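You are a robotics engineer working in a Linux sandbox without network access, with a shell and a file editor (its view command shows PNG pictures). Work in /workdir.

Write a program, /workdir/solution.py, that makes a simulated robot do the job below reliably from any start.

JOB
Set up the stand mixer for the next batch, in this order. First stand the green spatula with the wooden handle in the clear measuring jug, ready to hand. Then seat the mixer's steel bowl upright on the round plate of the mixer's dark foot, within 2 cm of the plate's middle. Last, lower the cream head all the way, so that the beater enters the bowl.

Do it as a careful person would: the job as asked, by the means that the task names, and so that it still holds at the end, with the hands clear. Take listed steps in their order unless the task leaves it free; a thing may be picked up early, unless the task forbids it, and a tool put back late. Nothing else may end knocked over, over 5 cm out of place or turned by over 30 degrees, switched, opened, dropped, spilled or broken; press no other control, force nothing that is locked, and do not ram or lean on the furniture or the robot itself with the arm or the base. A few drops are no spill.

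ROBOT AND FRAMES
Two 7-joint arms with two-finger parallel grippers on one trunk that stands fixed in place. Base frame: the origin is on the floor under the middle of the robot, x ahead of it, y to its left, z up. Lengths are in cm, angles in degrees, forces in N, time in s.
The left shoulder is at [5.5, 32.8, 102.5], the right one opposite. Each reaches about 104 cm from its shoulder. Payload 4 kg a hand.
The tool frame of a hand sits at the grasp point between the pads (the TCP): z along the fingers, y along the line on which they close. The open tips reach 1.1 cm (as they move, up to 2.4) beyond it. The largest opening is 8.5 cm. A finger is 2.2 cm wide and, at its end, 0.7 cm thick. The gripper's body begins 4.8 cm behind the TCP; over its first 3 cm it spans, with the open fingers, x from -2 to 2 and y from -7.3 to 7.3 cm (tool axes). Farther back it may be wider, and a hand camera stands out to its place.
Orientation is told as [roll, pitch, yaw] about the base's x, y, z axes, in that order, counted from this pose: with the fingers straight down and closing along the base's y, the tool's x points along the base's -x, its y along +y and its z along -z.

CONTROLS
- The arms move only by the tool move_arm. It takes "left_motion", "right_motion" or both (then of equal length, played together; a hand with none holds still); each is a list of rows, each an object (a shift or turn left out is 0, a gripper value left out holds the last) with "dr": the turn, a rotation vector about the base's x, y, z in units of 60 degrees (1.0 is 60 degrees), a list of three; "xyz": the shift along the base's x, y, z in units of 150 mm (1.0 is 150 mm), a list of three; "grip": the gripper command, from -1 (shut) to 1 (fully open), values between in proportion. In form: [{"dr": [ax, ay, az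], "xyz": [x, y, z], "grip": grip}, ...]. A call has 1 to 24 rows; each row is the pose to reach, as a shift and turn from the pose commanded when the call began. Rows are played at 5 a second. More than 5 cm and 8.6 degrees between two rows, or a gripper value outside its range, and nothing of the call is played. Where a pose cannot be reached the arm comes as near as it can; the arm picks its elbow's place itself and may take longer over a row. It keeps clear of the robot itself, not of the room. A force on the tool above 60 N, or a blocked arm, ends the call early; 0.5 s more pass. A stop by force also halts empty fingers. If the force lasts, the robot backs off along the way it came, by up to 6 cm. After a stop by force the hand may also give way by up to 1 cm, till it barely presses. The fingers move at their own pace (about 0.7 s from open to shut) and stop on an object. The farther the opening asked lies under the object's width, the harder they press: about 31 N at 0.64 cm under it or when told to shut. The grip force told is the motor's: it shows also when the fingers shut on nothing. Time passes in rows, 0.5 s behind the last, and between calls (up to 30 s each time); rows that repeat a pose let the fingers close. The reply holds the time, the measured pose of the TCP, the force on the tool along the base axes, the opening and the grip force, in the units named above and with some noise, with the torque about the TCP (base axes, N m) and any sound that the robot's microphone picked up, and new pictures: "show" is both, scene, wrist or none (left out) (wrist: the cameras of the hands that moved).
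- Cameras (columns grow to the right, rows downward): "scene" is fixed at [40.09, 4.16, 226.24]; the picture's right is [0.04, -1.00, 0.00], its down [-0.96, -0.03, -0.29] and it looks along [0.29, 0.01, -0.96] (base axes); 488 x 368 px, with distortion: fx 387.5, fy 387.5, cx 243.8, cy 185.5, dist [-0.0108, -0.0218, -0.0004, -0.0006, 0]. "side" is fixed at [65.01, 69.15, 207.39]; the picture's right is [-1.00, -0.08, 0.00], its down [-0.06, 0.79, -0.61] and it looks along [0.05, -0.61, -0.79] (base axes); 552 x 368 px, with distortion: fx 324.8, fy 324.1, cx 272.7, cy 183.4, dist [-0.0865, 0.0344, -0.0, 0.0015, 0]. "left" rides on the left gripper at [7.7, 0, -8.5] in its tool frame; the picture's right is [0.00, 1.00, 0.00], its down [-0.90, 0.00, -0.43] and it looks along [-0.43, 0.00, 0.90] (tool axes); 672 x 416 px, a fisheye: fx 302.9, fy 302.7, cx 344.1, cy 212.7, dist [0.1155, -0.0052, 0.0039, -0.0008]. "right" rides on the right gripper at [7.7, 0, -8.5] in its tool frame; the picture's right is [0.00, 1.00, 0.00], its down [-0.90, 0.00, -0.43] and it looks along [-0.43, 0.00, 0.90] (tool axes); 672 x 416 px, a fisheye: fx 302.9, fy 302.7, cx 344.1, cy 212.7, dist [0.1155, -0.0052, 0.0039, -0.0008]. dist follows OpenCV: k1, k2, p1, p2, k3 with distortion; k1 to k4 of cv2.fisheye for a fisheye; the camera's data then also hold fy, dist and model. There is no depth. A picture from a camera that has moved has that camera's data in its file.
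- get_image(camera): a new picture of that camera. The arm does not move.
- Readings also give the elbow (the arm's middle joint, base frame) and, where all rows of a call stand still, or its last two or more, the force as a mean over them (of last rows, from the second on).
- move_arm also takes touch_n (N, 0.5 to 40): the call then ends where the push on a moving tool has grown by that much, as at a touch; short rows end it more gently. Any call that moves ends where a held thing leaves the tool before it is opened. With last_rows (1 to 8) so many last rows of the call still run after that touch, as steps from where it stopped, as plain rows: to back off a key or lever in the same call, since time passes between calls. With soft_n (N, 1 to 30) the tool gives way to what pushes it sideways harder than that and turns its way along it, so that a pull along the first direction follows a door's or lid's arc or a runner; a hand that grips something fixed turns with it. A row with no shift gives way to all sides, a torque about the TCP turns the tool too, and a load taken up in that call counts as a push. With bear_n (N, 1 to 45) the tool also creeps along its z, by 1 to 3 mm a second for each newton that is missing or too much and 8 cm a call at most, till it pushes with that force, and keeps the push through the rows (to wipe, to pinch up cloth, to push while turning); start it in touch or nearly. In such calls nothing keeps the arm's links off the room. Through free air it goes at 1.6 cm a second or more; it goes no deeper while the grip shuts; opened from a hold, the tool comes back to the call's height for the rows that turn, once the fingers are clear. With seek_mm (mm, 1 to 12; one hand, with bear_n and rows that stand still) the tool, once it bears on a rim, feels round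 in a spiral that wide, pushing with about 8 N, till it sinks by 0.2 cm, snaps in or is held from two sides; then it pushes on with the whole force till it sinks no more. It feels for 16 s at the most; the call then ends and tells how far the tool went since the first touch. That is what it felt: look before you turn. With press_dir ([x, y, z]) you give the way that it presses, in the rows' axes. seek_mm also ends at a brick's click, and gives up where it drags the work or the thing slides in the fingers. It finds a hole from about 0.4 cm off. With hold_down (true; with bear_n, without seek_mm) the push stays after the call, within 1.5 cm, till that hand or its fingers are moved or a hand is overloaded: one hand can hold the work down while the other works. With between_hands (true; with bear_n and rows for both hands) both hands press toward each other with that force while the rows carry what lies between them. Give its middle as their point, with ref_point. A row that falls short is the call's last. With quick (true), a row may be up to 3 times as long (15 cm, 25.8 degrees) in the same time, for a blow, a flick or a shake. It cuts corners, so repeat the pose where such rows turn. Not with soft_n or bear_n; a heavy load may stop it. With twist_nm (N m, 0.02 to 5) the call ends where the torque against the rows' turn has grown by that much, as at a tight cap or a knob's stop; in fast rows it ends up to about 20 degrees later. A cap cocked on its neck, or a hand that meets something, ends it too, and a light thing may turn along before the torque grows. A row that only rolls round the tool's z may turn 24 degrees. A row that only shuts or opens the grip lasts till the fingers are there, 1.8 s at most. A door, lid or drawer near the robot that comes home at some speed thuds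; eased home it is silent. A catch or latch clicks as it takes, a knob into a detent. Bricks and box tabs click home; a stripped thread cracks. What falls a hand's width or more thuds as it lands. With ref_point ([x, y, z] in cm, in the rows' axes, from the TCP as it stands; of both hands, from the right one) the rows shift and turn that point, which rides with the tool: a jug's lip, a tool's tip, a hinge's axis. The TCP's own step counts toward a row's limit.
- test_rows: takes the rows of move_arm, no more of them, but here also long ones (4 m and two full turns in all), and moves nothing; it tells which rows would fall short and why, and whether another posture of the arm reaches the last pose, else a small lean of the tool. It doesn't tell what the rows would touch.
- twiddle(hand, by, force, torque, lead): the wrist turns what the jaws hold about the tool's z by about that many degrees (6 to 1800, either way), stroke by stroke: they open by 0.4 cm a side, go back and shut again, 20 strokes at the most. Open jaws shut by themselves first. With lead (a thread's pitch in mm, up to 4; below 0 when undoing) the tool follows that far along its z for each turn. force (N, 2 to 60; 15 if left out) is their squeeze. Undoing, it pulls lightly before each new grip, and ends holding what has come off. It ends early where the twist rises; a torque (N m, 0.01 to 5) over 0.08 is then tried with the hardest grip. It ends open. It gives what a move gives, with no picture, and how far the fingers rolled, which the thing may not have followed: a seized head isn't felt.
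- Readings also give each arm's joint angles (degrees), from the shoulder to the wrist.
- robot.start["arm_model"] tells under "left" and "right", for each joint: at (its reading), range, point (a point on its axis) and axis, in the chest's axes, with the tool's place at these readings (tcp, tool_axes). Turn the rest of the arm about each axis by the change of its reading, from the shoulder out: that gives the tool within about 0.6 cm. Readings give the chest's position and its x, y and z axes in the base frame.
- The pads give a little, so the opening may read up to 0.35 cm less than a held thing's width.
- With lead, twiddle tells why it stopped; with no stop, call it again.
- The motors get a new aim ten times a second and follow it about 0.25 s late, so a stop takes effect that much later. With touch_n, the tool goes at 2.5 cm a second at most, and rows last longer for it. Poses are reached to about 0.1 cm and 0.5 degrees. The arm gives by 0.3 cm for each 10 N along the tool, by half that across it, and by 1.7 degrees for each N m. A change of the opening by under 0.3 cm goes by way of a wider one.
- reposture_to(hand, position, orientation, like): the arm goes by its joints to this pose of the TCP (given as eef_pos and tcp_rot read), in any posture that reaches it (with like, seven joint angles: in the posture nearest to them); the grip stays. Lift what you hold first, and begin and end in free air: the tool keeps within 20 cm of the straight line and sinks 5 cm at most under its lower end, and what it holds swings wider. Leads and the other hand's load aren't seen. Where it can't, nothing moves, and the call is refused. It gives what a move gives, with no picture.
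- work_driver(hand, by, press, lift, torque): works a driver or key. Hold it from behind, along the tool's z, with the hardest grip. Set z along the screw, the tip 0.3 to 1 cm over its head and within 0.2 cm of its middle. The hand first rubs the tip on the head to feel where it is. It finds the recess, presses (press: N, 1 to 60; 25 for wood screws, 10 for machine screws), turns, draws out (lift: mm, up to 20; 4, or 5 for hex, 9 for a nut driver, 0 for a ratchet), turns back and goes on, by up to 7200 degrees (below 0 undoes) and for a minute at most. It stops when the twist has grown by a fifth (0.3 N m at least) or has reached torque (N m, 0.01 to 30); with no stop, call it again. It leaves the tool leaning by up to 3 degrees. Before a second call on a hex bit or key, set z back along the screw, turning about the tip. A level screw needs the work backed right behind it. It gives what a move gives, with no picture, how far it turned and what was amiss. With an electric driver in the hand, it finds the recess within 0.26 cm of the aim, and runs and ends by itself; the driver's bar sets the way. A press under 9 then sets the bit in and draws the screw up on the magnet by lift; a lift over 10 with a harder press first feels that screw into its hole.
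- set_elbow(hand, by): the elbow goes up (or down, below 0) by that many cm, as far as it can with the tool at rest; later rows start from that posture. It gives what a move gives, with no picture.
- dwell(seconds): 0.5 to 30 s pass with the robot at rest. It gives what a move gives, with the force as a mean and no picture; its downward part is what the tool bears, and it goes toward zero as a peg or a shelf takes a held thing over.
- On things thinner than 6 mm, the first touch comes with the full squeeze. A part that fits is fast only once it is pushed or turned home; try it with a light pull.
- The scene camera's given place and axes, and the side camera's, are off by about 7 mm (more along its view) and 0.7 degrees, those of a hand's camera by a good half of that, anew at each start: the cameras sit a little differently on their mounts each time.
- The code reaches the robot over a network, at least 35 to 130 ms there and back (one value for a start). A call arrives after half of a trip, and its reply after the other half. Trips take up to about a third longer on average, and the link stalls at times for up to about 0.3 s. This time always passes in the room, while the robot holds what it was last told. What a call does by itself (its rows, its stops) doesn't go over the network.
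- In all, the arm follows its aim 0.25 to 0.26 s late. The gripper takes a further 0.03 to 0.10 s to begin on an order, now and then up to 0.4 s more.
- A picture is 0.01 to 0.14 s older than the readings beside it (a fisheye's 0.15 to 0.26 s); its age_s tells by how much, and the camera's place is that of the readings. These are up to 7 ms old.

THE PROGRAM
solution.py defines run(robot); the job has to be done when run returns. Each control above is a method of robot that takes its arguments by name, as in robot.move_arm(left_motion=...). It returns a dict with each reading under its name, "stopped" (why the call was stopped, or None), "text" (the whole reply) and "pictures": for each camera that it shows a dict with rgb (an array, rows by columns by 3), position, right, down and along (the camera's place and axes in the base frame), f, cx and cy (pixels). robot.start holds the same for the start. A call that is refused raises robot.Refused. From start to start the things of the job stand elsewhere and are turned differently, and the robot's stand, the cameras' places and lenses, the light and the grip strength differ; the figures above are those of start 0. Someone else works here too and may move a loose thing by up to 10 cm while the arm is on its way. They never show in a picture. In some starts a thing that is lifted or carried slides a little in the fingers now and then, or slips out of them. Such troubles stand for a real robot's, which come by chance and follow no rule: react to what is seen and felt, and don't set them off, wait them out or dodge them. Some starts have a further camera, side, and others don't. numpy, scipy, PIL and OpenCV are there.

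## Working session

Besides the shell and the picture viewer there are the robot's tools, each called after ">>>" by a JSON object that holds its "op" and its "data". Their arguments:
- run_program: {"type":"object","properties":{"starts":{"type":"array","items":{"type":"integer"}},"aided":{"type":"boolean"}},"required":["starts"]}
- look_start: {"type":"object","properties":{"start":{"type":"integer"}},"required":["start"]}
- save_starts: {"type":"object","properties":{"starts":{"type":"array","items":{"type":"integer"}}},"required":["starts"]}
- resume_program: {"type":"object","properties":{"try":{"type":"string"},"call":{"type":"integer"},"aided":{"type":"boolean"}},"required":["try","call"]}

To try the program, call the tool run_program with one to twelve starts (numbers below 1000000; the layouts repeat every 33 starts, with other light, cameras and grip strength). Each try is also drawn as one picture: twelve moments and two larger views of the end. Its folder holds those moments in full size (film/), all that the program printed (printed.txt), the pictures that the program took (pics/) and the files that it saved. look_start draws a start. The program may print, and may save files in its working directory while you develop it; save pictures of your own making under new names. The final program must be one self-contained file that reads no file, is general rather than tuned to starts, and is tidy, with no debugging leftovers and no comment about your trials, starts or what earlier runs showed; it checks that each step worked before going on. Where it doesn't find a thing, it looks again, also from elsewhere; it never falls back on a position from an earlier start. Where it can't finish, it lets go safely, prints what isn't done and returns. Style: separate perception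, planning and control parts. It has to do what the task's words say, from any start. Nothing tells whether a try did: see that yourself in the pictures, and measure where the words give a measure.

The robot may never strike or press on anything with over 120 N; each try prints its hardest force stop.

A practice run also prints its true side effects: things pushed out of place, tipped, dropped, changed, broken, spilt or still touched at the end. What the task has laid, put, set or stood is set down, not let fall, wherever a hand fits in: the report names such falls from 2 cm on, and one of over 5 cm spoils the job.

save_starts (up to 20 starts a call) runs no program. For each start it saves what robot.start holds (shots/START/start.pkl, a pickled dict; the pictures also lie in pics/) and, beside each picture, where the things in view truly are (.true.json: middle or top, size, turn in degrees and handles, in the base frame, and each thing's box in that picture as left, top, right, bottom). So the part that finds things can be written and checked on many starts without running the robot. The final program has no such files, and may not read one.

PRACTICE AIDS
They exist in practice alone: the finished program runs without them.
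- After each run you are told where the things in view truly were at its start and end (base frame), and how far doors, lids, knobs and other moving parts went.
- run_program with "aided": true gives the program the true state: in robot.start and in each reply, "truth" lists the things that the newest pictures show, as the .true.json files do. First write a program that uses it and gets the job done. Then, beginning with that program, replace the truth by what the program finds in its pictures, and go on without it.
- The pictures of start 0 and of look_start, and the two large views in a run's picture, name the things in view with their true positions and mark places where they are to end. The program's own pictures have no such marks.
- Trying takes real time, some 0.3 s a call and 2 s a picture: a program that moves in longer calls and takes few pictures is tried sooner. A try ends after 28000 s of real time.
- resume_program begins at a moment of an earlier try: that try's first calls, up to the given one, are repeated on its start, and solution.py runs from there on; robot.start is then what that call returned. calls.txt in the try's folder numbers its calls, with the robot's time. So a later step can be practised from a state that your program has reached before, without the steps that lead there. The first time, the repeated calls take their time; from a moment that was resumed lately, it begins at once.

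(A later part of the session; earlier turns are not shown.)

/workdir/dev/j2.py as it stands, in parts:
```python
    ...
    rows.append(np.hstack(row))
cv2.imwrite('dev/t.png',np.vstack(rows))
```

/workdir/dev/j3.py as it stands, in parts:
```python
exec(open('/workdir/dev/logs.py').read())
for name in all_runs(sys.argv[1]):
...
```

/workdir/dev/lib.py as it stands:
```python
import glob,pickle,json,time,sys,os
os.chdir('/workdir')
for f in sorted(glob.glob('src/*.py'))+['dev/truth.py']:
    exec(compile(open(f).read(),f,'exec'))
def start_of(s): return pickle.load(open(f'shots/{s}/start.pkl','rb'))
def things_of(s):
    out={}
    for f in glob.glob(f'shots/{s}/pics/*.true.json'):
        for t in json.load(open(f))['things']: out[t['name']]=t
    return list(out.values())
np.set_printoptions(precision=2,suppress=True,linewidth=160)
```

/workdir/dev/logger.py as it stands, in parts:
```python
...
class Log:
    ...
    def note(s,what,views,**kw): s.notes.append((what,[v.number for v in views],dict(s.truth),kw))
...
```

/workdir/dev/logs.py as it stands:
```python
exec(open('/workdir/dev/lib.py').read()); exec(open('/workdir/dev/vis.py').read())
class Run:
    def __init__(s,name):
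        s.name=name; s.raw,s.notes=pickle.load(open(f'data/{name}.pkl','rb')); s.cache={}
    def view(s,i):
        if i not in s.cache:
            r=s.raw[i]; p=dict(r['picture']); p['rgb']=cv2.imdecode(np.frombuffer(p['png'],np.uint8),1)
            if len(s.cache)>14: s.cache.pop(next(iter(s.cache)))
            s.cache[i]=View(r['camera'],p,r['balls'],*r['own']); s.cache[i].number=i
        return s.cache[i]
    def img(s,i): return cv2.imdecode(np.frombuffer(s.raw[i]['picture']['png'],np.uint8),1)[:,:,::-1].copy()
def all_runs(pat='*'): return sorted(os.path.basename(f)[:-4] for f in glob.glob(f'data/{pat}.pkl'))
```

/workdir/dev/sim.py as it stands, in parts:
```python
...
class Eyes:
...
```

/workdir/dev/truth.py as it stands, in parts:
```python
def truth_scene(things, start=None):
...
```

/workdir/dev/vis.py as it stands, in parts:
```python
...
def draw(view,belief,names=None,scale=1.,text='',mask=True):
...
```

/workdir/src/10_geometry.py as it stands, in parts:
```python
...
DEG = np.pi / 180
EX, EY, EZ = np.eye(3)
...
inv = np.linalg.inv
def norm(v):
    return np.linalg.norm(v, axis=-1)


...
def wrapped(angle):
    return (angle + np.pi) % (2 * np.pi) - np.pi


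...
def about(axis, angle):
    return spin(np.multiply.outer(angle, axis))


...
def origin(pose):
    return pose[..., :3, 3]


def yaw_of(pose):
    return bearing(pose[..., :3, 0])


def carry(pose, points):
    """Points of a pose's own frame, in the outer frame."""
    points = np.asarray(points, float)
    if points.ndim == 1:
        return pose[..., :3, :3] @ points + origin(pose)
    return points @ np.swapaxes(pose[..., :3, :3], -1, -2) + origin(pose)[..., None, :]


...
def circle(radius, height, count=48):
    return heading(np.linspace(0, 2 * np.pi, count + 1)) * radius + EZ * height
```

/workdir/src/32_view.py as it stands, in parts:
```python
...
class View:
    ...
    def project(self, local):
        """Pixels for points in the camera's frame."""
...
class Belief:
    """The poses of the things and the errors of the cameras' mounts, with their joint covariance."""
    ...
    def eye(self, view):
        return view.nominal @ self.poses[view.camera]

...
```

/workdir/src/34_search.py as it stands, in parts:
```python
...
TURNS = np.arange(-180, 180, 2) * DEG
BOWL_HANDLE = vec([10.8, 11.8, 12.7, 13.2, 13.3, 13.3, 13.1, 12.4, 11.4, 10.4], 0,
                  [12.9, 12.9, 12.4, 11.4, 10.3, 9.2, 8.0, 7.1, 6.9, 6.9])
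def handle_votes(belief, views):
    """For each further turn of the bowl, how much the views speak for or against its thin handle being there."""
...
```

>>> {"op": "run_program", "data": {"starts": [0,3,7,12,16,18], "aided": true}}

```text
start 0: the program ran to its end; ended at 245 s after 150 calls; force stops 0; side effects: none; picture: runs/013_start0/film.png
truly, at the start (base frame, cm): silicone spatula middle [59.8, -18.5, 90.6], turned 102.0 degrees; jug top [79.9, -25.9, 90.4], turned 155.0 degrees; mixer bowl middle [83.3, 34.3, 97.5], turned 0.0 degrees; stand mixer middle [84.7, 5.0, 101.2], turned -90.0 degrees; stand mixer head middle [94.3, 5.0, 126.2], turned to 50.0 degrees (shut 0.0, open 50.0)
truly, at the end (base frame, cm): silicone spatula middle [83.1, -29.0, 102.6], turned 133.0 degrees; jug top [79.8, -25.8, 90.4], turned 155.0 degrees; mixer bowl middle [78.2, 4.2, 101.6], turned -66.0 degrees; stand mixer middle [84.7, 5.0, 101.2], turned -90.0 degrees; stand mixer head middle [85.8, 5.0, 118.6], turned to -0.0 degrees (shut 0.0, open 50.0)
truly, parts that move: stand mixer head turns from 0 (shut) to 50 (open) degrees: 50 at the start, -0 to 50 on the way, -0 at the end; dial turns from 0 (shut) to 355 (open) degrees: 0 at the start, 0 to 0 on the way, 0 at the end; stand mixer beater turns from 0 (shut) to 180 (open) degrees: 0 at the start, 0 to 0 on the way, 0 at the end; stand mixer speed dial turns from 0 (shut) to 120 (open) degrees: 0 at the start, 0 to 0 on the way, 0 at the end; right dry goods cupboard sliding door slides from 0 (shut) to 440 (open) mm: 0 at the start, 0 to 0 on the way, 0 at the end
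Done: the spatula stands in the jug, the bowl is on the plate and the head is down.
== end call 150 t=245 cpu=57 pictures 67

start 3: the program ran to its end; ended at 260 s after 144 calls; force stops 0; side effects: none; picture: runs/013_start3/film.png
truly, at the start (base frame, cm): silicone spatula middle [48.7, -13.8, 90.6], turned -65.0 degrees; jug top [76.8, -30.8, 90.4], turned 149.0 degrees; mixer bowl middle [81.3, 30.7, 97.5], turned 0.0 degrees; stand mixer middle [82.2, 2.9, 101.2], turned -85.0 degrees; stand mixer head middle [91.8, 3.8, 126.2], turned to 49.9 degrees (shut 0.0, open 50.0); measuring jug middle [75.6, -30.0, 97.2], turned 149.0 degrees; dial middle [64.7, 61.0, 94.8], turned to 0.0 degrees (shut 0.0, open 355.0); kitchen timer middle [64.7, 61.0, 91.7], turned -90.0 degrees
truly, at the end (base frame, cm): silicone spatula middle [79.6, -27.6, 102.6], turned -123.0 degrees; jug top [76.7, -30.8, 90.4], turned 149.0 degrees; mixer bowl middle [75.6, 1.4, 101.6], turned -69.0 degrees; stand mixer middle [82.2, 2.9, 101.2], turned -85.0 degrees; stand mixer head middle [83.3, 3.0, 118.6], turned to -0.0 degrees (shut 0.0, open 50.0)
truly, parts that move: stand mixer head turns from 0 (shut) to 50 (open) degrees: 49.9 at the start, -0 to 49.9 on the way, -0 at the end; dial turns from 0 (shut) to 355 (open) degrees: 0 at the start, 0 to 0 on the way, 0 at the end; stand mixer beater turns from 0 (shut) to 180 (open) degrees: 0 at the start, 0 to 0 on the way, 0 at the end; right dry goods cupboard sliding door slides from 0 (shut) to 440 (open) mm: 0 at the start, 0 to 0 on the way, 0 at the end; stand mixer speed dial turns from 0 (shut) to 120 (open) degrees: 0 at the start, 0 to 0 on the way, 0 at the end
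Done: the spatula stands in the jug, the bowl is on the plate and the head is down.
== end call 144 t=259 cpu=64 pictures 65

start 7: the program ran to its end; ended at 307 s after 180 calls; force stops 0; side effects: none; picture: runs/013_start7/film.png
truly, at the start (base frame, cm): silicone spatula middle [49.3, -3.7, 90.6], turned 77.0 degrees; jug top [57.5, -27.7, 90.4], turned -166.0 degrees; mixer bowl middle [74.4, 34.0, 97.5], turned 0.0 degrees; stand mixer middle [74.2, 1.3, 101.2], turned 1.0 degrees; stand mixer head middle [73.9, 10.9, 126.2], turned to 49.9 degrees (shut 0.0, open 50.0); measuring jug middle [56.1, -28.0, 97.2], turned -166.0 degrees
truly, at the end (base frame, cm): silicone spatula middle [57.6, -32.1, 102.7], turned 93.0 degrees; jug top [57.4, -27.7, 90.4], turned -166.0 degrees; mixer bowl middle [77.1, -5.5, 101.6], turned 13.0 degrees; stand mixer middle [74.2, 1.3, 101.2], turned 1.0 degrees; stand mixer head middle [74.1, 2.4, 118.6], turned to -0.0 degrees (shut 0.0, open 50.0); measuring jug middle [56.0, -28.0, 97.2], turned -166.0 degrees
truly, parts that move: stand mixer head turns from 0 (shut) to 50 (open) degrees: 49.9 at the start, -0 to 49.9 on the way, -0 at the end; stand mixer speed dial turns from 0 (shut) to 120 (open) degrees: 0 at the start, 0 to 0 on the way, 0 at the end; stand mixer beater turns from 0 (shut) to 180 (open) degrees: 0 at the start, 0 to 0 on the way, 0 at the end; right dry goods cupboard sliding door slides from 0 (shut) to 440 (open) mm: 0 at the start, 0 to 0 on the way, 0 at the end; dial turns from 0 (shut) to 355 (open) degrees: 0 at the start, 0 to 0 on the way, 0 at the end
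Trouble: the bowl can't be brought to the plate with this grip.
Done: the spatula stands in the jug, the bowl is on the plate and the head is down.
== end call 180 t=306 cpu=66 pictures 76

start 12: the program ran to its end; ended at 302 s after 176 calls; force stops 0; side effects: none; picture: runs/013_start12/film.png
truly, at the start (base frame, cm): silicone spatula middle [58.6, -8.1, 90.6], turned -75.0 degrees; jug top [71.6, -34.3, 90.4], turned -143.0 degrees; mixer bowl middle [65.6, 30.1, 97.5], turned 0.0 degrees; stand mixer middle [83.0, -1.6, 101.2], turned -5.0 degrees; stand mixer head middle [83.8, 8.0, 126.2], turned to 49.9 degrees (shut 0.0, open 50.0); measuring jug middle [70.4, -35.2, 97.2], turned -143.0 degrees
truly, at the end (base frame, cm): silicone spatula middle [73.3, -38.0, 102.5], turned 110.0 degrees; jug top [71.5, -34.2, 90.4], turned -143.0 degrees; mixer bowl middle [83.7, -8.2, 101.6], turned 4.0 degrees; stand mixer middle [83.0, -1.6, 101.2], turned -5.0 degrees; stand mixer head middle [83.1, -0.5, 118.6], turned to -0.0 degrees (shut 0.0, open 50.0)
truly, parts that move: stand mixer head turns from 0 (shut) to 50 (open) degrees: 49.9 at the start, -0 to 49.9 on the way, -0 at the end; top deck oven temperature dial turns from 0 (shut) to 270 (open) degrees: 0 at the start, 0 to 0 on the way, 0 at the end; dial turns from 0 (shut) to 355 (open) degrees: 0 at the start, 0 to 0 on the way, 0 at the end; stand mixer beater turns from 0 (shut) to 180 (open) degrees: 0 at the start, 0 to 0 on the way, 0 at the end; right dry goods cupboard sliding door slides from 0 (shut) to 440 (open) mm: 0 at the start, 0 to 0 on the way, 0 at the end
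Trouble: the blade didn't come to rest on the jug's floor.
Done: the spatula stands in the jug, the bowl is on the plate and the head is down.
== end call 176 t=301 cpu=61 pictures 78

start 16: the program ran to its end; ended at 462 s after 261 calls; force stops 0; side effects: none; picture: runs/013_start16/film.png
truly, at the start (base frame, cm): silicone spatula middle [52.8, -15.9, 90.6], turned 82.0 degrees; jug top [72.4, -38.0, 90.4], turned -97.0 degrees; mixer bowl middle [75.3, 25.4, 97.5], turned 0.0 degrees; stand mixer middle [79.7, -5.0, 101.2], turned -90.0 degrees; stand mixer head middle [89.3, -5.0, 126.2], turned to 50.0 degrees (shut 0.0, open 50.0); measuring jug middle [72.2, -39.5, 97.2], turned -97.0 degrees; dial middle [64.7, 56.0, 94.8], turned to 0.0 degrees (shut 0.0, open 355.0); kitchen timer middle [64.7, 56.0, 91.7], turned -90.0 degrees
truly, at the end (base frame, cm): silicone spatula middle [74.9, -41.7, 102.8], turned 125.0 degrees; jug top [72.3, -38.0, 90.4], turned -97.0 degrees; mixer bowl middle [73.3, -5.5, 101.6], turned -48.0 degrees; stand mixer middle [79.7, -5.0, 101.2], turned -90.0 degrees; stand mixer head middle [80.8, -5.0, 118.6], turned to -0.0 degrees (shut 0.0, open 50.0)
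truly, parts that move: stand mixer head turns from 0 (shut) to 50 (open) degrees: 50 at the start, -0 to 50 on the way, -0 at the end; dial turns from 0 (shut) to 355 (open) degrees: 0 at the start, 0 to 0 on the way, 0 at the end; stand mixer beater turns from 0 (shut) to 180 (open) degrees: 0 at the start, 0 to 0 on the way, 0 at the end; right dry goods cupboard sliding door slides from 0 (shut) to 440 (open) mm: 0 at the start, 0 to 0 on the way, 0 at the end; stand mixer speed dial turns from 0 (shut) to 120 (open) degrees: 0 at the start, 0 to 0 on the way, 0 at the end
   [41] move_arm stopped: stopped in row 2 (right hand): the held thing left the tool; the commanded pose is now the measured one
Trouble: the right arm stopped: stopped in row 2 (right hand): the held thing left the tool; the commanded pose is now the measured one.
   [68] move_arm stopped: stopped in row 12 (right hand): the held thing left the tool; the commanded pose is now the measured one
Trouble: the right arm stopped: stopped in row 12 (right hand): the held thing left the tool; the commanded pose is now the measured one.
   [93] move_arm stopped: stopped in row 1 (right hand): the held thing left the tool; the commanded pose is now the measured one
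Trouble: the right arm stopped: stopped in row 1 (right hand): the held thing left the tool; the commanded pose is now the measured one.
Trouble: the spatula can't be stood in the jug with this grip.
Trouble: the left arm can't get to where it is needed.
Trouble: the jug doesn't show under the spatula.
Trouble: the bowl can't be brought to the plate with this grip.
Done: the spatula stands in the jug, the bowl is on the plate and the head is down.
== end call 261 t=462 cpu=106 pictures 104

start 18: the program ran to its end; ended at 349 s after 208 calls; force stops 0; side effects: none; picture: runs/013_start18/film.png
truly, at the start (base frame, cm): silicone spatula middle [56.9, -9.7, 90.6], turned 87.0 degrees; jug top [94.5, -25.7, 90.4], turned -26.0 degrees; mixer bowl middle [67.6, 26.6, 97.5], turned 0.0 degrees; stand mixer middle [84.7, 0.0, 101.2], turned -90.0 degrees; stand mixer head middle [94.3, 0.0, 126.2], turned to 50.0 degrees (shut 0.0, open 50.0)
truly, at the end (base frame, cm): silicone spatula middle [98.8, -26.2, 102.7], turned 175.0 degrees; jug top [94.4, -25.7, 90.4], turned -26.0 degrees; mixer bowl middle [78.6, -0.7, 101.6], turned -60.0 degrees; stand mixer middle [84.7, 0.0, 101.2], turned -90.0 degrees; stand mixer head middle [85.8, 0.0, 118.6], turned to -0.0 degrees (shut 0.0, open 50.0)
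truly, parts that move: stand mixer head turns from 0 (shut) to 50 (open) degrees: 50 at the start, -0 to 50 on the way, -0 at the end; stand mixer beater turns from 0 (shut) to 180 (open) degrees: 0 at the start, 0 to 0 on the way, 0 at the end; stand mixer speed dial turns from 0 (shut) to 120 (open) degrees: 0 at the start, 0 to 0 on the way, 0 at the end; right dry goods cupboard sliding door slides from 0 (shut) to 440 (open) mm: 0 at the start, 0 to 0 on the way, 0 at the end; dial turns from 0 (shut) to 355 (open) degrees: 0 at the start, 0 to 0 on the way, 0 at the end
Trouble: the head isn't all the way down.
Trouble: the head isn't all the way down.
Done: the spatula stands in the jug, the bowl is on the plate and the head is down.
== end call 208 t=349 cpu=77 pictures 94
```

```bash
cd /workdir; for d in runs/013_*; do cp $d/log.pkl data/$(basename $d).pkl; done; cat > dev/det.sh <<'E'
#!/bin/bash
sed 's/move_arm stopped: stopped in row \([0-9]*\) (\([a-z]*\) hand): the force on the tool changed by as much.*/touch row \1 \2/; s/  */ /g; s/\[ /[/g' $1/detail.txt | cut -c1-170
E
chmod +x dev/det.sh; dev/det.sh runs/013_start7; grep -h see_bowl runs/013_*/detail.txt
```

```text
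== survey call 0 t=0 cpu=1
 find mixer v4+3 True s0.56 1.2s [74.1 -5.73 89.99] yaw 92 tilt 0 err [-0.19 -0.04 -0.01] 0.3deg
 find bowl v4+3 True s0.52 1.2s [72.4 33.94 89.97] yaw 30 tilt 0 err [-0.38 0.86 -0.03] 29.5deg <<<<<<
 find bag v4+3 True s0.58 0.9s [84.09 -46.36 90.1 ] yaw -1 tilt 0 
 map_room bag v4+3 s0.58 1.2s [84.09 -46.36 90.1 ] yaw -1 tilt 0 
 jug_places v4+3 s0.00 3.2s [[57.45 -27.54] [73.3 -38.02] [73.21 -56.8 ] [74.5 57.52]] 
 track jug v7+3 True s0.24 0.4s [57.09 -27.35 90.09] yaw 9 tilt 0 err [-0.41 0.35 0.09] 0.0deg
== stand_spatula call 22 t=42 cpu=9
 find spatula v10+3 True s0.51 2.6s [48.77 -3.33 90.78] yaw 77 tilt 0 err [-0.53 0.37 0.13] 0.1deg
 track jug v10+3 True s0.25 0.4s [57.01 -27.17 90.03] yaw 10 tilt 0 err [-0.49 0.53 0.03] 0.0deg
 track spatula v13+1 True s0.64 0.2s [49.08 -3.67 90.77] yaw 77 tilt 0 err [-0.22 0.03 0.12] 0.3deg
 home 11.23 [0.34 -0.32 -0.02] [0.04 0.09 -0.15]
 track spatula v14+1 True s0.63 0.3s [49.13 -3.71 90.77] yaw 77 tilt 0 err [-0.17 -0.01 0.12] 0.4deg
 home 11.23 [0.02 -0.11 0.07] [0.03 0.09 -0.39]
 in_hand spatula v15+1 s0.59 0.2s [49.15 -3.77 96.5 ] yaw 76 tilt 1 err [0.05 -0.07 0.2 ] 0.0deg
 track jug v16+3 True s0.38 0.5s [57.1 -27.43 90.03] yaw 7 tilt 0 err [-0.4 0.27 0.03] 0.0deg
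 in_hand spatula v19+3 s0.50 0.7s [56.93 -26.57 121.87] yaw -86 tilt 89 err [0.03 0.33 0.07] 0.0deg
 track jug v19+3 True s0.33 0.5s [57.45 -27.42 90. ] yaw 9 tilt 0 err [-0.05 0.28 -0. ] 0.0deg
 home 3.60 [0.52 -0.18 0.01] [1.15 0.03 -4.59]
 in_hand spatula v22+3 s0.51 0.7s [57.31 -26.63 121.82] yaw 145 tilt 90 err [0.01 0.27 0.12] 0.0deg
 track jug v22+3 True s0.33 0.3s [57.65 -27.45 90. ] yaw 9 tilt 0 err [0.15 0.25 -0. ] 0.0deg
 home 3.55 [0.27 -0.01 0.03] [-0.11 -0.15 -2.98]
 [54] touch row 7 left
 tip True [-0.05 -0.04 0.02]
 track jug v25+2 True s0.27 0.3s [57.48 -27.53 90. ] yaw 9 tilt 0 err [-0.02 0.17 0. ] 0.0deg
 [57] touch row 2 left
 find spatula v27+3 True s0.50 2.2s [57.33 -31.76 103.19] yaw 93 tilt 68 shifted [-0.27 -4.14 -0.59] err [-0.27 0.34 0.49] 0.0deg
 track jug v27+3 True s0.22 0.3s [57.38 -27.51 90.01] yaw 9 tilt 0 err [-0.02 0.19 0.01] 0.0deg
== seat_bowl call 68 t=111 cpu=25
 find mixer v30+3 True s0.55 1.3s [74.19 -5.55 89.84] yaw 92 tilt 0 err [-0.1 0.14 -0.16] 0.2deg
 find bowl v30+3 True s0.49 1.2s [72.38 34.07 89.84] yaw 30 tilt 0 err [-0.4 1.01 -0.17] 30.5deg <<<<<<
 track bowl v33+3 True s0.51 0.7s [72.36 34.03 89.89] yaw 30 tilt 0 err [-0.42 0.97 -0.12] 30.3deg <<<<<<
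 see_bowl_handle bowl v33+3 s0.00 0.1s [72.33 34.04 89.95] yaw 111 tilt 0 err [-2.7 1.76 -0.04] 111.3deg <<<<<<
 track bowl v36+1 True s0.63 0.1s [72.33 33.92 90.01] yaw 111 tilt 0 err [-2.69 1.65 0.01] 110.8deg <<<<<<
 home 6.78 [0.1 -0.03 0.04] [-0.02 -0.02 -0.41]
 track bowl v37+1 True s0.63 0.2s [72.37 33.94 90.02] yaw 110 tilt 0 err [-2.64 1.66 0.02] 110.5deg <<<<<<
 home 6.91 [-0.03 0.09 0.03] [-0. -0.02 -0.59]
 in_hand bowl v38+1 s0.55 1.4s [69.59 33.76 90.99] yaw 113 tilt 11 shifted [-2.72 -0.08 -1.42] err [-2.75 1.14 0.18] 107.3deg <<<<<<
 [92] touch row 2 left
Trouble: the bowl can't be brought to the plate with this grip.
== seat_bowl call 94 t=155 cpu=34
 find mixer v39+3 True s0.57 0.9s [74.29 -5.64 89.85] yaw 92 tilt 0 err [0. 0.06 -0.15] 0.2deg
 find bowl v39+3 True s0.51 0.8s [71.66 33.84 89.91] yaw 114 tilt 1 shifted [1.94 0.07 0.76] err [-2.74 1.64 -0.09] 114.3deg <<<<<<
 track bowl v42+3 True s0.53 0.7s [71.64 33.8 89.97] yaw 115 tilt 1 err [-2.77 1.58 -0.02] 115.2deg <<<<<<
 see_bowl_handle bowl v42+3 s0.00 0.1s [71.63 33.8 90. ] yaw 122 tilt 1 err [-2.98 1.47 0.01] 122.1deg <<<<<<
 track bowl v45+1 True s0.69 0.2s [71.56 33.77 90.01] yaw 122 tilt 1 err [-3.04 1.43 0.02] 121.7deg <<<<<<
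 home 5.59 [-0.09 0.03 0.05] [0.11 -0.07 -0.34]
 track bowl v46+1 True s0.68 0.2s [71.52 33.8 90.01] yaw 122 tilt 1 err [-3.08 1.47 0.02] 121.5deg <<<<<<
 home 5.57 [0.01 0.03 -0.06] [0.11 0. -0.46]
 in_hand bowl v47+1 s0.70 1.1s [69.23 34.87 91.61] yaw 129 tilt 9 shifted [-2.01 1.22 -0.4 ] err [-3.37 2.5 1.48] 129.1deg <<<<<<
 in_hand bowl v48+3 s0.48 2.7s [72.07 -11.39 96.58] yaw 144 tilt 11 shifted [0.84 -2.71 -0.65] err [-3.42 0.65 0.39] 134.0deg <<<<<<
 track mixer v48+3 True s0.56 1.0s [74.36 -5.64 89.91] yaw 91 tilt 0 err [0.07 0.06 -0.09] 0.1deg
 in_hand bowl v51+3 s0.53 2.0s [71.19 -8.76 97.39] yaw 144 tilt 12 err [-3.43 0.7 0.37] 133.6deg <<<<<<
 track mixer v51+3 True s0.58 0.7s [74.35 -5.64 89.93] yaw 91 tilt 0 err [0.07 0.06 -0.07] 0.0deg
 in_hand bowl v54+3 s0.58 2.5s [75.15 -6.25 95.52] yaw 144 tilt 0 err [-3.44 0.58 0.12] 133.7deg <<<<<<
 track mixer v54+3 True s0.51 1.0s [74.31 -5.66 89.94] yaw 91 tilt 0 err [0.02 0.03 -0.06] 0.0deg
 [136] touch row 2 left
 seat True [0.03 -0.02 0.02]
 track bowl v57+1 True s0.64 0.3s [75.15 -6.01 93.73] yaw 143 tilt 1 err [-3.35 0.59 -0.35] 130.1deg <<<<<<
 find mixer v58+3 True s0.52 1.1s [74.32 -5.68 89.94] yaw 91 tilt 0 err [0.03 0.01 -0.06] 0.0deg
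 find bowl v58+3 True s0.53 1.2s [75.22 -5.96 93.87] yaw 143 tilt 0 err [-3.3 0.65 -0.22] 130.1deg <<<<<<
== lower_head call 146 t=246 cpu=56
 find mixer v61+3 True s0.52 1.4s [74.26 -5.7 89.91] yaw 91 tilt 0 err [-0.03 -0. -0.09] 0.1deg
 see_head v61+3 s0.48 1.0s 50.0 
 track mixer v64+3 True s0.44 1.1s [74.3 -5.7 89.91] yaw 92 tilt 0 err [0.01 -0.01 -0.09] 0.2deg
 track bowl v64+3 True s0.54 0.4s [75.3 -6. 93.92] yaw 143 tilt 0 err [-3.23 0.61 -0.17] 130.3deg <<<<<<
 home 4.69 [-0. -0.06 -0.03] [0.11 0.11 0.38]
 track mixer v67+3 True s0.44 1.2s [74.32 -5.66 89.92] yaw 92 tilt 0 err [0.03 0.04 -0.08] 0.3deg
 track bowl v67+3 True s0.54 0.6s [75.29 -5.99 93.94] yaw 143 tilt 0 err [-3.25 0.63 -0.16] 130.1deg <<<<<<
 home 4.68 [0.07 -0.01 0. ] [0.13 0.1 -0.14]
 [166] touch row 11 right
 head True [0.04 -0.04 -0.28]
 see_head v70+3 s0.42 0.8s 0.5 
 see_head v73+3 s0.40 0.6s 1.0 
Done: the spatula stands in the jug, the bowl is on the plate and the head is down.
== end call 180 t=306 cpu=66 pictures 76
  see_bowl_handle bowl v36+3  s0.00 0.1s [81.37 34.15 89.92] yaw -1 tilt 0 err [-0.07 -0.19 -0.08] 0.6deg
  see_bowl_handle bowl v47+3  s0.00 0.1s [63.93 30.34 90.05] yaw -0 tilt 0 err [0.19 0.26 0.04] 0.2deg
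  see_bowl_handle bowl v74+3  s0.00 0.1s [73.53 25.28 89.92] yaw -1 tilt 0 err [ 0.09 -0.13 -0.08] 0.9deg
  see_bowl_handle bowl v33+3  s0.00 0.1s [65.88 26.79 89.93] yaw -3 tilt 0 err [ 0.15  0.1  -0.07] 3.0deg
  see_bowl_handle bowl v33+3  s0.00 0.1s [79.74 30.67 90.03] yaw 7 tilt 0 err [0.3  0.18 0.02] 6.8deg
  see_bowl_handle bowl v33+3  s0.00 0.1s [72.33 34.04 89.95] yaw 111 tilt 0 err [-2.7   1.76 -0.04] 111.3deg <<<<<<
  see_bowl_handle bowl v42+3  s0.00 0.1s [71.63 33.8  90.  ] yaw 122 tilt 1 err [-2.98  1.47  0.01] 122.1deg <<<<<<
```

```bash
cd /workdir; dev/det.sh runs/013_start12 | sed -n '8,40p'; echo; dev/det.sh runs/013_start18 | sed -n '/lower_head/,$p'
```

```text
== stand_spatula call 23 t=42 cpu=9
 find spatula v10+3 True s0.63 3.6s [58.01 -8.13 90.7 ] yaw -75 tilt 0 err [-0.59 -0.03 0.05] 0.3deg
 track jug v10+3 True s0.24 0.5s [71.09 -34.39 90.03] yaw 6 tilt 0 err [-0.51 -0.09 0.03] 0.0deg
 track spatula v13+1 True s0.61 0.5s [58.38 -8.02 90.78] yaw -75 tilt 0 err [-0.22 0.08 0.13] 0.2deg
 home 10.29 [0.31 0.11 0.01] [-0.14 -0.04 0.12]
 track spatula v14+1 True s0.61 0.4s [58.35 -7.99 90.8 ] yaw -75 tilt 0 err [-0.25 0.11 0.15] 0.1deg
 home 10.29 [-0.07 0.02 0.05] [-0.14 -0.04 0.15]
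 in_hand spatula v15+1 s0.58 0.3s [58.26 -7.97 96.32] yaw -75 tilt 1 err [-0.14 0.13 0.22] 0.4deg
 track jug v16+3 True s0.20 0.3s [71.4 -34.14 90.05] yaw 6 tilt 0 err [-0.2 0.16 0.05] 0.0deg
 in_hand spatula v19+3 s0.52 0.6s [71.13 -33.73 121.88] yaw 100 tilt 89 err [0.13 -0.03 0.18] 0.0deg
 track jug v19+3 True s0.17 0.2s [71.77 -33.69 90.04] yaw 7 tilt 0 err [0.17 0.61 0.04] 0.0deg
 home 1.33 [0.26 0.83 -0.01] [-0.59 -0.09 -1.21]
 in_hand spatula v22+3 s0.55 0.7s [71.42 -32.93 121.77] yaw 71 tilt 90 err [0.12 -0.03 0.07] 0.0deg
 track jug v22+3 True s0.19 0.3s [71.87 -33.15 90.05] yaw 6 tilt 0 err [0.27 1.15 0.05] 0.0deg
 home 1.45 [0.13 0.58 0.11] [-0.54 0.2 -1.67]
 in_hand spatula v25+3 s0.55 0.5s [71.47 -32.58 121.78] yaw -113 tilt 90 err [0.17 -0.08 -0.02] 0.0deg
 track jug v25+3 True s0.20 0.2s [71.91 -33.08 90.06] yaw 6 tilt 0 err [0.31 1.22 0.06] 0.0deg <<<<<<
 home 1.43 [0.08 0.2 0.13] [0.19 -0.09 -1.3 ]
 tip False [0.05 -0.01 -1.25]
 track jug v28+2 True s0.21 0.2s [71.67 -33.29 90.06] yaw 6 tilt 0 err [0.07 1.01 0.06] 0.0deg
Trouble: the blade didn't come to rest on the jug's floor.
== stand_spatula call 65 t=112 cpu=24
 track jug v30+3 True s0.26 0.2s [71.8 -33.21 90.05] yaw 6 tilt 0 err [0.2 1.09 0.05] 0.0deg
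 in_hand spatula v33+3 s0.54 0.7s [71.39 -32.32 123.05] yaw 136 tilt 89 shifted [-0.08 0.23 1.22] err [0.09 -0.02 0.05] 0.0deg
 track jug v33+3 True s0.24 0.2s [71.84 -33.21 90.05] yaw 7 tilt 0 err [0.24 1.09 0.05] 0.0deg
 home 1.73 [0.04 -0.11 -1.18] [-0.6 -0.6 -1.52]
 in_hand spatula v36+3 s0.53 0.5s [71.45 -32.48 121.84] yaw -2 tilt 90 err [0.15 -0.08 0.04] 0.0deg
 track jug v36+3 True s0.29 0.2s [71.84 -33.11 90.05] yaw 7 tilt 0 err [0.24 1.19 0.05] 0.0deg <<<<<<
 home 1.67 [0.06 0.08 0.07] [0.01 0.23 -1.29]
 [79] touch row 7 right
 tip True [0.01 -0.01 -0.09]
 track jug v39+2 True s0.20 0.1s [71.59 -33.27 90.05] yaw 7 tilt 0 err [-0.01 1.03 0.05] 0.0deg
 [82] touch row 2 right

== lower_head call 117 t=198 cpu=48
 find mixer v49+3 True s0.53 0.9s [77.86 0.06 90.02] yaw -0 tilt 0 err [0.16 0.06 0.02] 0.1deg
 see_head v49+3 s0.47 0.6s 50.0 
 track mixer v52+3 True s0.45 0.8s [77.81 0.07 90.03] yaw -0 tilt 0 err [0.11 0.07 0.03] 0.2deg
 track bowl v52+3 True s0.48 0.4s [77.89 0.81 94.18] yaw -65 tilt 1 err [0.03 -0.08 0.1 ] 5.5deg
 home 4.46 [-0.04 0.01 0.02] [0.17 -0.03 -0.32]
 track mixer v55+3 True s0.45 1.2s [77.81 0.1 90.03] yaw -0 tilt 0 err [0.11 0.1 0.03] 0.2deg
 track bowl v55+3 True s0.49 0.6s [77.9 0.84 94.19] yaw -66 tilt 1 err [0.03 -0.05 0.11] 5.5deg
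 home 4.46 [0.01 0.06 0.04] [0.27 -0.04 0.27]
 head False [-0.29 0.16 -2.08]
 see_head v58+3 s0.38 0.7s 49.5 
 see_head v61+3 s0.47 0.9s 49.5 
Trouble: the head isn't all the way down.
== lower_head call 148 t=250 cpu=56
 find mixer v64+3 True s0.54 1.2s [77.82 0.07 90.03] yaw -0 tilt 0 err [0.12 0.07 0.03] 0.2deg
 see_head v64+3 s0.48 0.6s 49.5 
 track mixer v67+3 True s0.45 1.3s [77.73 0.14 90.03] yaw -0 tilt 0 err [0.03 0.14 0.03] 0.2deg
 track bowl v67+3 True s0.49 0.6s [77.87 0.9 94.2 ] yaw -65 tilt 1 err [0.01 0. 0.13] 5.4deg
 home 4.24 [-0.11 -0. 0.04] [0.17 0.18 0.13]
 track mixer v70+3 True s0.45 1.1s [77.74 0.13 90.03] yaw -0 tilt 0 err [0.04 0.13 0.03] 0.2deg
 track bowl v70+3 True s0.49 0.4s [77.88 0.9 94.22] yaw -65 tilt 1 err [0.01 0. 0.14] 5.3deg
 home 4.24 [0. 0.1 -0.04] [-0.13 -0.22 0.11]
 head False [-0.3 0.07 -2.17]
 see_head v73+3 s0.35 0.7s 48.5 
 see_head v76+3 s0.46 0.6s 48.0 
Trouble: the head isn't all the way down.
== lower_head call 179 t=302 cpu=67
 find mixer v79+3 True s0.54 1.3s [77.85 0.1 90.04] yaw -0 tilt 0 err [0.15 0.1 0.04] 0.1deg
 see_head v79+3 s0.48 0.8s 48.0 
 track mixer v82+3 True s0.43 0.9s [77.82 0.13 90.04] yaw -0 tilt 0 err [0.12 0.13 0.04] 0.2deg
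 track bowl v82+3 True s0.45 0.4s [77.83 0.92 94.23] yaw -65 tilt 1 err [-0.03 0.01 0.15] 5.2deg
 home 3.68 [0.03 0.03 -0.02] [-0.11 -0.04 0.17]
 track mixer v85+3 True s0.43 1.2s [77.83 0.12 90.04] yaw -0 tilt 0 err [0.13 0.12 0.04] 0.2deg
 track bowl v85+3 True s0.48 0.6s [77.87 0.91 94.23] yaw -65 tilt 1 err [0.01 -0. 0.15] 5.1deg
 home 3.69 [-0.06 -0.05 0.02] [-0.01 -0.03 0.17]
 [197] touch row 11 right
 head True [-0.17 0. -0.41]
 see_head v88+3 s0.39 0.6s 0.0 
 see_head v91+3 s0.42 1.0s 0.0 
Done: the spatula stands in the jug, the bowl is on the plate and the head is down.
== end call 208 t=349 cpu=77 pictures 94
```

```bash
cd /workdir; cat >> dev/logs.py <<'E'
def eyes_at(note):
    kw=note[3]; e=Eyes(); e.belief=Belief(dict(kw['belief'][0]),kw['belief'][1],kw['belief'][2]); e.edge=kw['edge']; return e
def crop_at(view,belief,p,rad,size=330,names=None,text=''):
    im=draw(view,belief,names,1.,mask=False) if names else np.asarray(view.picture['rgb'])[:,:,::-1].copy(); eye=belief.eye(view); c=view.project(carry(inv(eye),p)); R=min(rad*view.picture['f']/norm(origin(eye)-p),260)
    k=size/2/R; M=np.array([[k,0,size/2-k*c[0]],[0,k,size/2-k*c[1]]]); im=cv2.warpAffine(im,M,(size,size),flags=cv2.INTER_CUBIC); cv2.putText(im,text,(2,12),0,.45,(0,0,255),1)
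    return im,lambda q:view.project(carry(inv(eye),q))*k+M[:,2]
E
cat > dev/h4.py <<'E'
exec(open('/workdir/dev/logs.py').read())
rows=[]
for name in sys.argv[1:]:
    r=Run(name); n=[n for n in r.notes if n[0].startswith('see_bowl')][0]; e=eyes_at(n); views=[r.view(i) for i in n[1]]; b=e.belief.poses['bowl']; sc=truth_scene(list(n[2].values())); row=[]
    for v in views[:3]:
        im,f=crop_at(v,e.belief,carry(b,EZ*11),20,text=name+v.camera); vt=handle_votes(e.belief,[v]); tot=handle_votes(e.belief,views)
        for q in f(carry(b@about(EZ,TURNS[tot.argmax()]),BOWL_HANDLE)): cv2.circle(im,tuple(q.astype(int).tolist()),1,(0,0,255),-1)
        k=np.abs(wrapped(TURNS+yaw_of(b)-yaw_of(sc.bowl)))<10*DEG
        cv2.putText(im,'true %.2f best %.2f'%(vt[k].max(),vt[tot.argmax()]),(2,28),0,.45,(0,0,255),1); row.append(im)
    rows.append(np.hstack(row))
cv2.imwrite('dev/t.png',np.vstack(rows))
E
python3 dev/h4.py 013_start7 013_start3 013_start0 013_start18
```

```text
(no output)
```

View /workdir/dev/t.png

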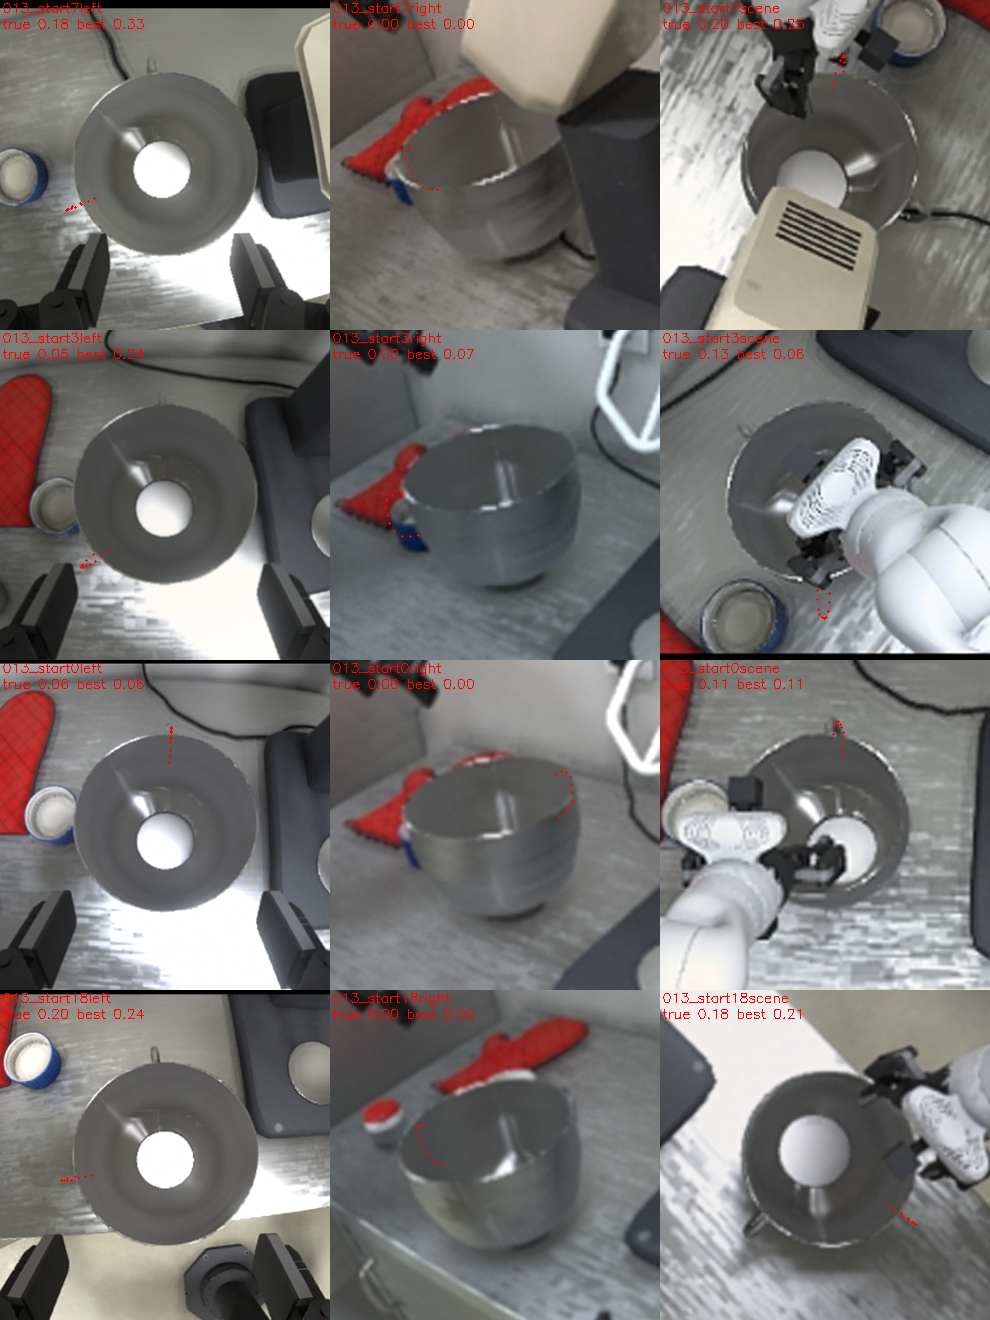

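```bash
cd /workdir; wc -l src/*.py; ls dev data; cat src/10_geometry.py src/20_shapes.py
```

```text
   126 src/10_geometry.py
    62 src/20_shapes.py
   112 src/30_models.py
   268 src/32_view.py
   239 src/34_search.py
   125 src/36_eyes.py
   253 src/40_kinematics.py
   147 src/50_motion.py
   247 src/55_plans.py
   120 src/60_control.py
   423 src/70_job.py
  2122 total
data:
008_start0.pkl
009_start1.pkl
009_start2.pkl
009_start3.pkl
009_start4.pkl
009_start5.pkl
009_start6.pkl
010_start10.pkl
010_start11.pkl
010_start12.pkl
010_start13.pkl
010_start14.pkl
010_start7.pkl
010_start8.pkl
010_start9.pkl
011_start10.pkl
011_start14.pkl
011_start15.pkl
011_start16.pkl
011_start17.pkl
011_start18.pkl
011_start19.pkl
011_start20.pkl
011_start21.pkl
011_start22.pkl
011_start8.pkl
011_start9.pkl
013_start0.pkl
013_start12.pkl
013_start16.pkl
013_start18.pkl
013_start3.pkl
013_start7.pkl

dev:
aided.py
b1.py
b2.py
b3.py
bag.py
base.py
build.sh
cal.py
cam.py
crop.py
det.sh
ex1.py
ex2.py
ex3.py
ex4.py
ex5.py
ex6.py
f1.py
g1.py
g2.py
g3.py
g4.py
h1.py
h2.py
h3.py
h4.py
j1.py
j2.py
j3.py
k1.py
k2.py
kin0.py
lib.py
logger.py
logs.py
m0.png
m1.png
m2.png
m3.png
m_scene.png
m_side.png
mont.py
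o1.py
p1.py
q1.py
q2.py
replay.py
res.py
room.py
show.py
sim.py
simall.sh
summ.py
t.png
t2.png
t3.png
tile.py
truth.py
v1.py
v2.py
vis.py
watch.py
why.py
"""Set up the stand mixer: spatula into the jug, bowl onto the plate, head down.

The file has five parts: geometry, the shapes of the things, perception, planning and control;
the job at the end ties them together. Lengths are in cm and angles in radians. A pose is a
4 x 4 matrix in the base frame, and most helpers also take stacks of poses.
"""
import itertools
import warnings
from contextlib import suppress
from dataclasses import dataclass, replace
from functools import cache, cached_property

import cv2
import numpy as np
from scipy import ndimage, optimize
from scipy.sparse.csgraph import dijkstra
from scipy.spatial import ConvexHull, cKDTree
from scipy.spatial.transform import Rotation

# ======================================================================================
# Geometry
# ======================================================================================

DEG = np.pi / 180
EX, EY, EZ = np.eye(3)
HANDS = ("left", "right")
inv = np.linalg.inv


def norm(v):
    return np.linalg.norm(v, axis=-1)


def unit(v):
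    return v / (norm(v)[..., None] + 1e-12)


def vec(x, y, z):
    return np.stack(np.broadcast_arrays(x, y, z), -1).astype(float)


def heading(angle):
    return vec(np.cos(angle), np.sin(angle), 0)


def bearing(v):
    return np.arctan2(v[..., 1], v[..., 0])


def wrapped(angle):
    return (angle + np.pi) % (2 * np.pi) - np.pi


def shift(v):
    v = np.asarray(v, float)
    pose = np.tile(np.eye(4), v.shape[:-1] + (1, 1))
    pose[..., :3, 3] = v
    return pose


def spin(rotvec):
    rotvec = np.asarray(rotvec, float)
    pose = shift(np.zeros_like(rotvec))
    pose[..., :3, :3] = Rotation.from_rotvec(rotvec.reshape(-1, 3)).as_matrix().reshape(
        rotvec.shape[:-1] + (3, 3))
    return pose


def about(axis, angle):
    return spin(np.multiply.outer(angle, axis))


def frame(place, z, x):
    """The pose at `place` whose z axis is `z` and whose x axis leans toward `x`."""
    place, z, x = np.broadcast_arrays(place, unit(z), x)
    y = unit(np.cross(z, x))
    pose = shift(place)
    pose[..., :3, :3] = np.stack([np.cross(y, z), y, z], -1)
    return pose


def origin(pose):
    return pose[..., :3, 3]


def yaw_of(pose):
    return bearing(pose[..., :3, 0])


def carry(pose, points):
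    """Points of a pose's own frame, in the outer frame."""
    points = np.asarray(points, float)
    if points.ndim == 1:
        return pose[..., :3, :3] @ points + origin(pose)
    return points @ np.swapaxes(pose[..., :3, :3], -1, -2) + origin(pose)[..., None, :]


def difference(start, goal):
    """The shift and the rotation vector that take one pose to another, in the outer axes."""
    turn = goal[..., :3, :3] @ np.swapaxes(start[..., :3, :3], -1, -2)
    rotvec = Rotation.from_matrix(turn.reshape(-1, 3, 3)).as_rotvec()
    return origin(goal) - origin(start), rotvec.reshape(turn.shape[:-1])


def nudged(pose, move, rotvec):
    """The pose shifted, and turned about its own origin, in the outer axes."""
    return shift(origin(pose) + move) @ spin(rotvec) @ shift(-origin(pose)) @ pose


def between(start, goal, part):
    move, rotvec = difference(start, goal)
    return nudged(start, move * part, rotvec * part)


def apart(a, b):
    """The distance between two places, seen from above."""
    return norm((a - b)[..., :2])


def grid(*axes):
    """Every combination of the given values, as one flat array for each axis."""
    return [a.ravel() for a in np.meshgrid(*axes, indexing="ij")]


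def circle(radius, height, count=48):
    return heading(np.linspace(0, 2 * np.pi, count + 1)) * radius + EZ * height


# ======================================================================================
# Shapes of the things
# ======================================================================================

WORKTOP = 90.0

# Mixer: the origin is on the worktop under the plate's middle, x points to the column.
PLATE_RADIUS, PLATE_TOP = 5.5, 4.05
HINGE = vec(20.5, 0, 23.2)
HEAD_RAISED = 50 * DEG
# Head: the origin is on the hinge, with the mixer's axes when it is down.
BAR = vec(-30.2, 0, 5.7)
BAR_HALF = 3.2

# Bowl and jug: the origin is under the middle, x points to the handle.
BOWL_RADIUS, BOWL_HEIGHT = 9.9, 15.1
BOWL_MIDDLE = EX * 0.9      # halfway from its axis to the middle of its outline with the handle
JUG_RADIUS, JUG_HEIGHT = 5.85, 14.6
JUG_RING, JUG_FLOOR = 4.05, 0.45

# Spatula: the origin is in its middle, x points to the blade's tip, z out of its flat side.
SPATULA_HALF, SPATULA_MID = 13.3, 0.65
SPATULA_TIP = EX * SPATULA_HALF


def standing(x, y, yaw=0.0, height=0.0):
    """The pose of a thing that stands level on, or `height` over, the worktop."""
    return shift(vec(x, y, WORKTOP + height)) @ about(EZ, yaw)


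def head_pose(mixer, angle):
    return mixer @ shift(HINGE) @ about(EY, angle)


def off_centre(bowl, mixer):
    return apart(carry(bowl, BOWL_MIDDLE), origin(mixer))


def is_seated(bowl, mixer, tolerance):
    """Whether the bowl is upright on the plate, with its axis and its outline's middle within the tolerance."""
    middles = carry(bowl, np.outer([0, 2], BOWL_MIDDLE))
    return apart(middles, origin(mixer)).max() < tolerance and bowl[2, 2] > np.cos(6 * DEG)


def stands_in(spatula, jug):
    """Whether the spatula stands with its blade down in the jug."""
    tip = carry(spatula, SPATULA_TIP)
    return apart(tip, origin(jug)) < JUG_RADIUS and tip[2] < WORKTOP + 4 and spatula[2, 0] < -0.7


@dataclass
class Scene:
    """What is known of the workplace. None stands for a thing that hasn't been found."""
    mixer: np.ndarray = None
    head_angle: float = HEAD_RAISED
    bowl: np.ndarray = None
    jug: np.ndarray = None
    spatula: np.ndarray = None
    bag: np.ndarray = None
    edge: np.ndarray = None     # on the worktop's front edge, x pointing across the worktop
```

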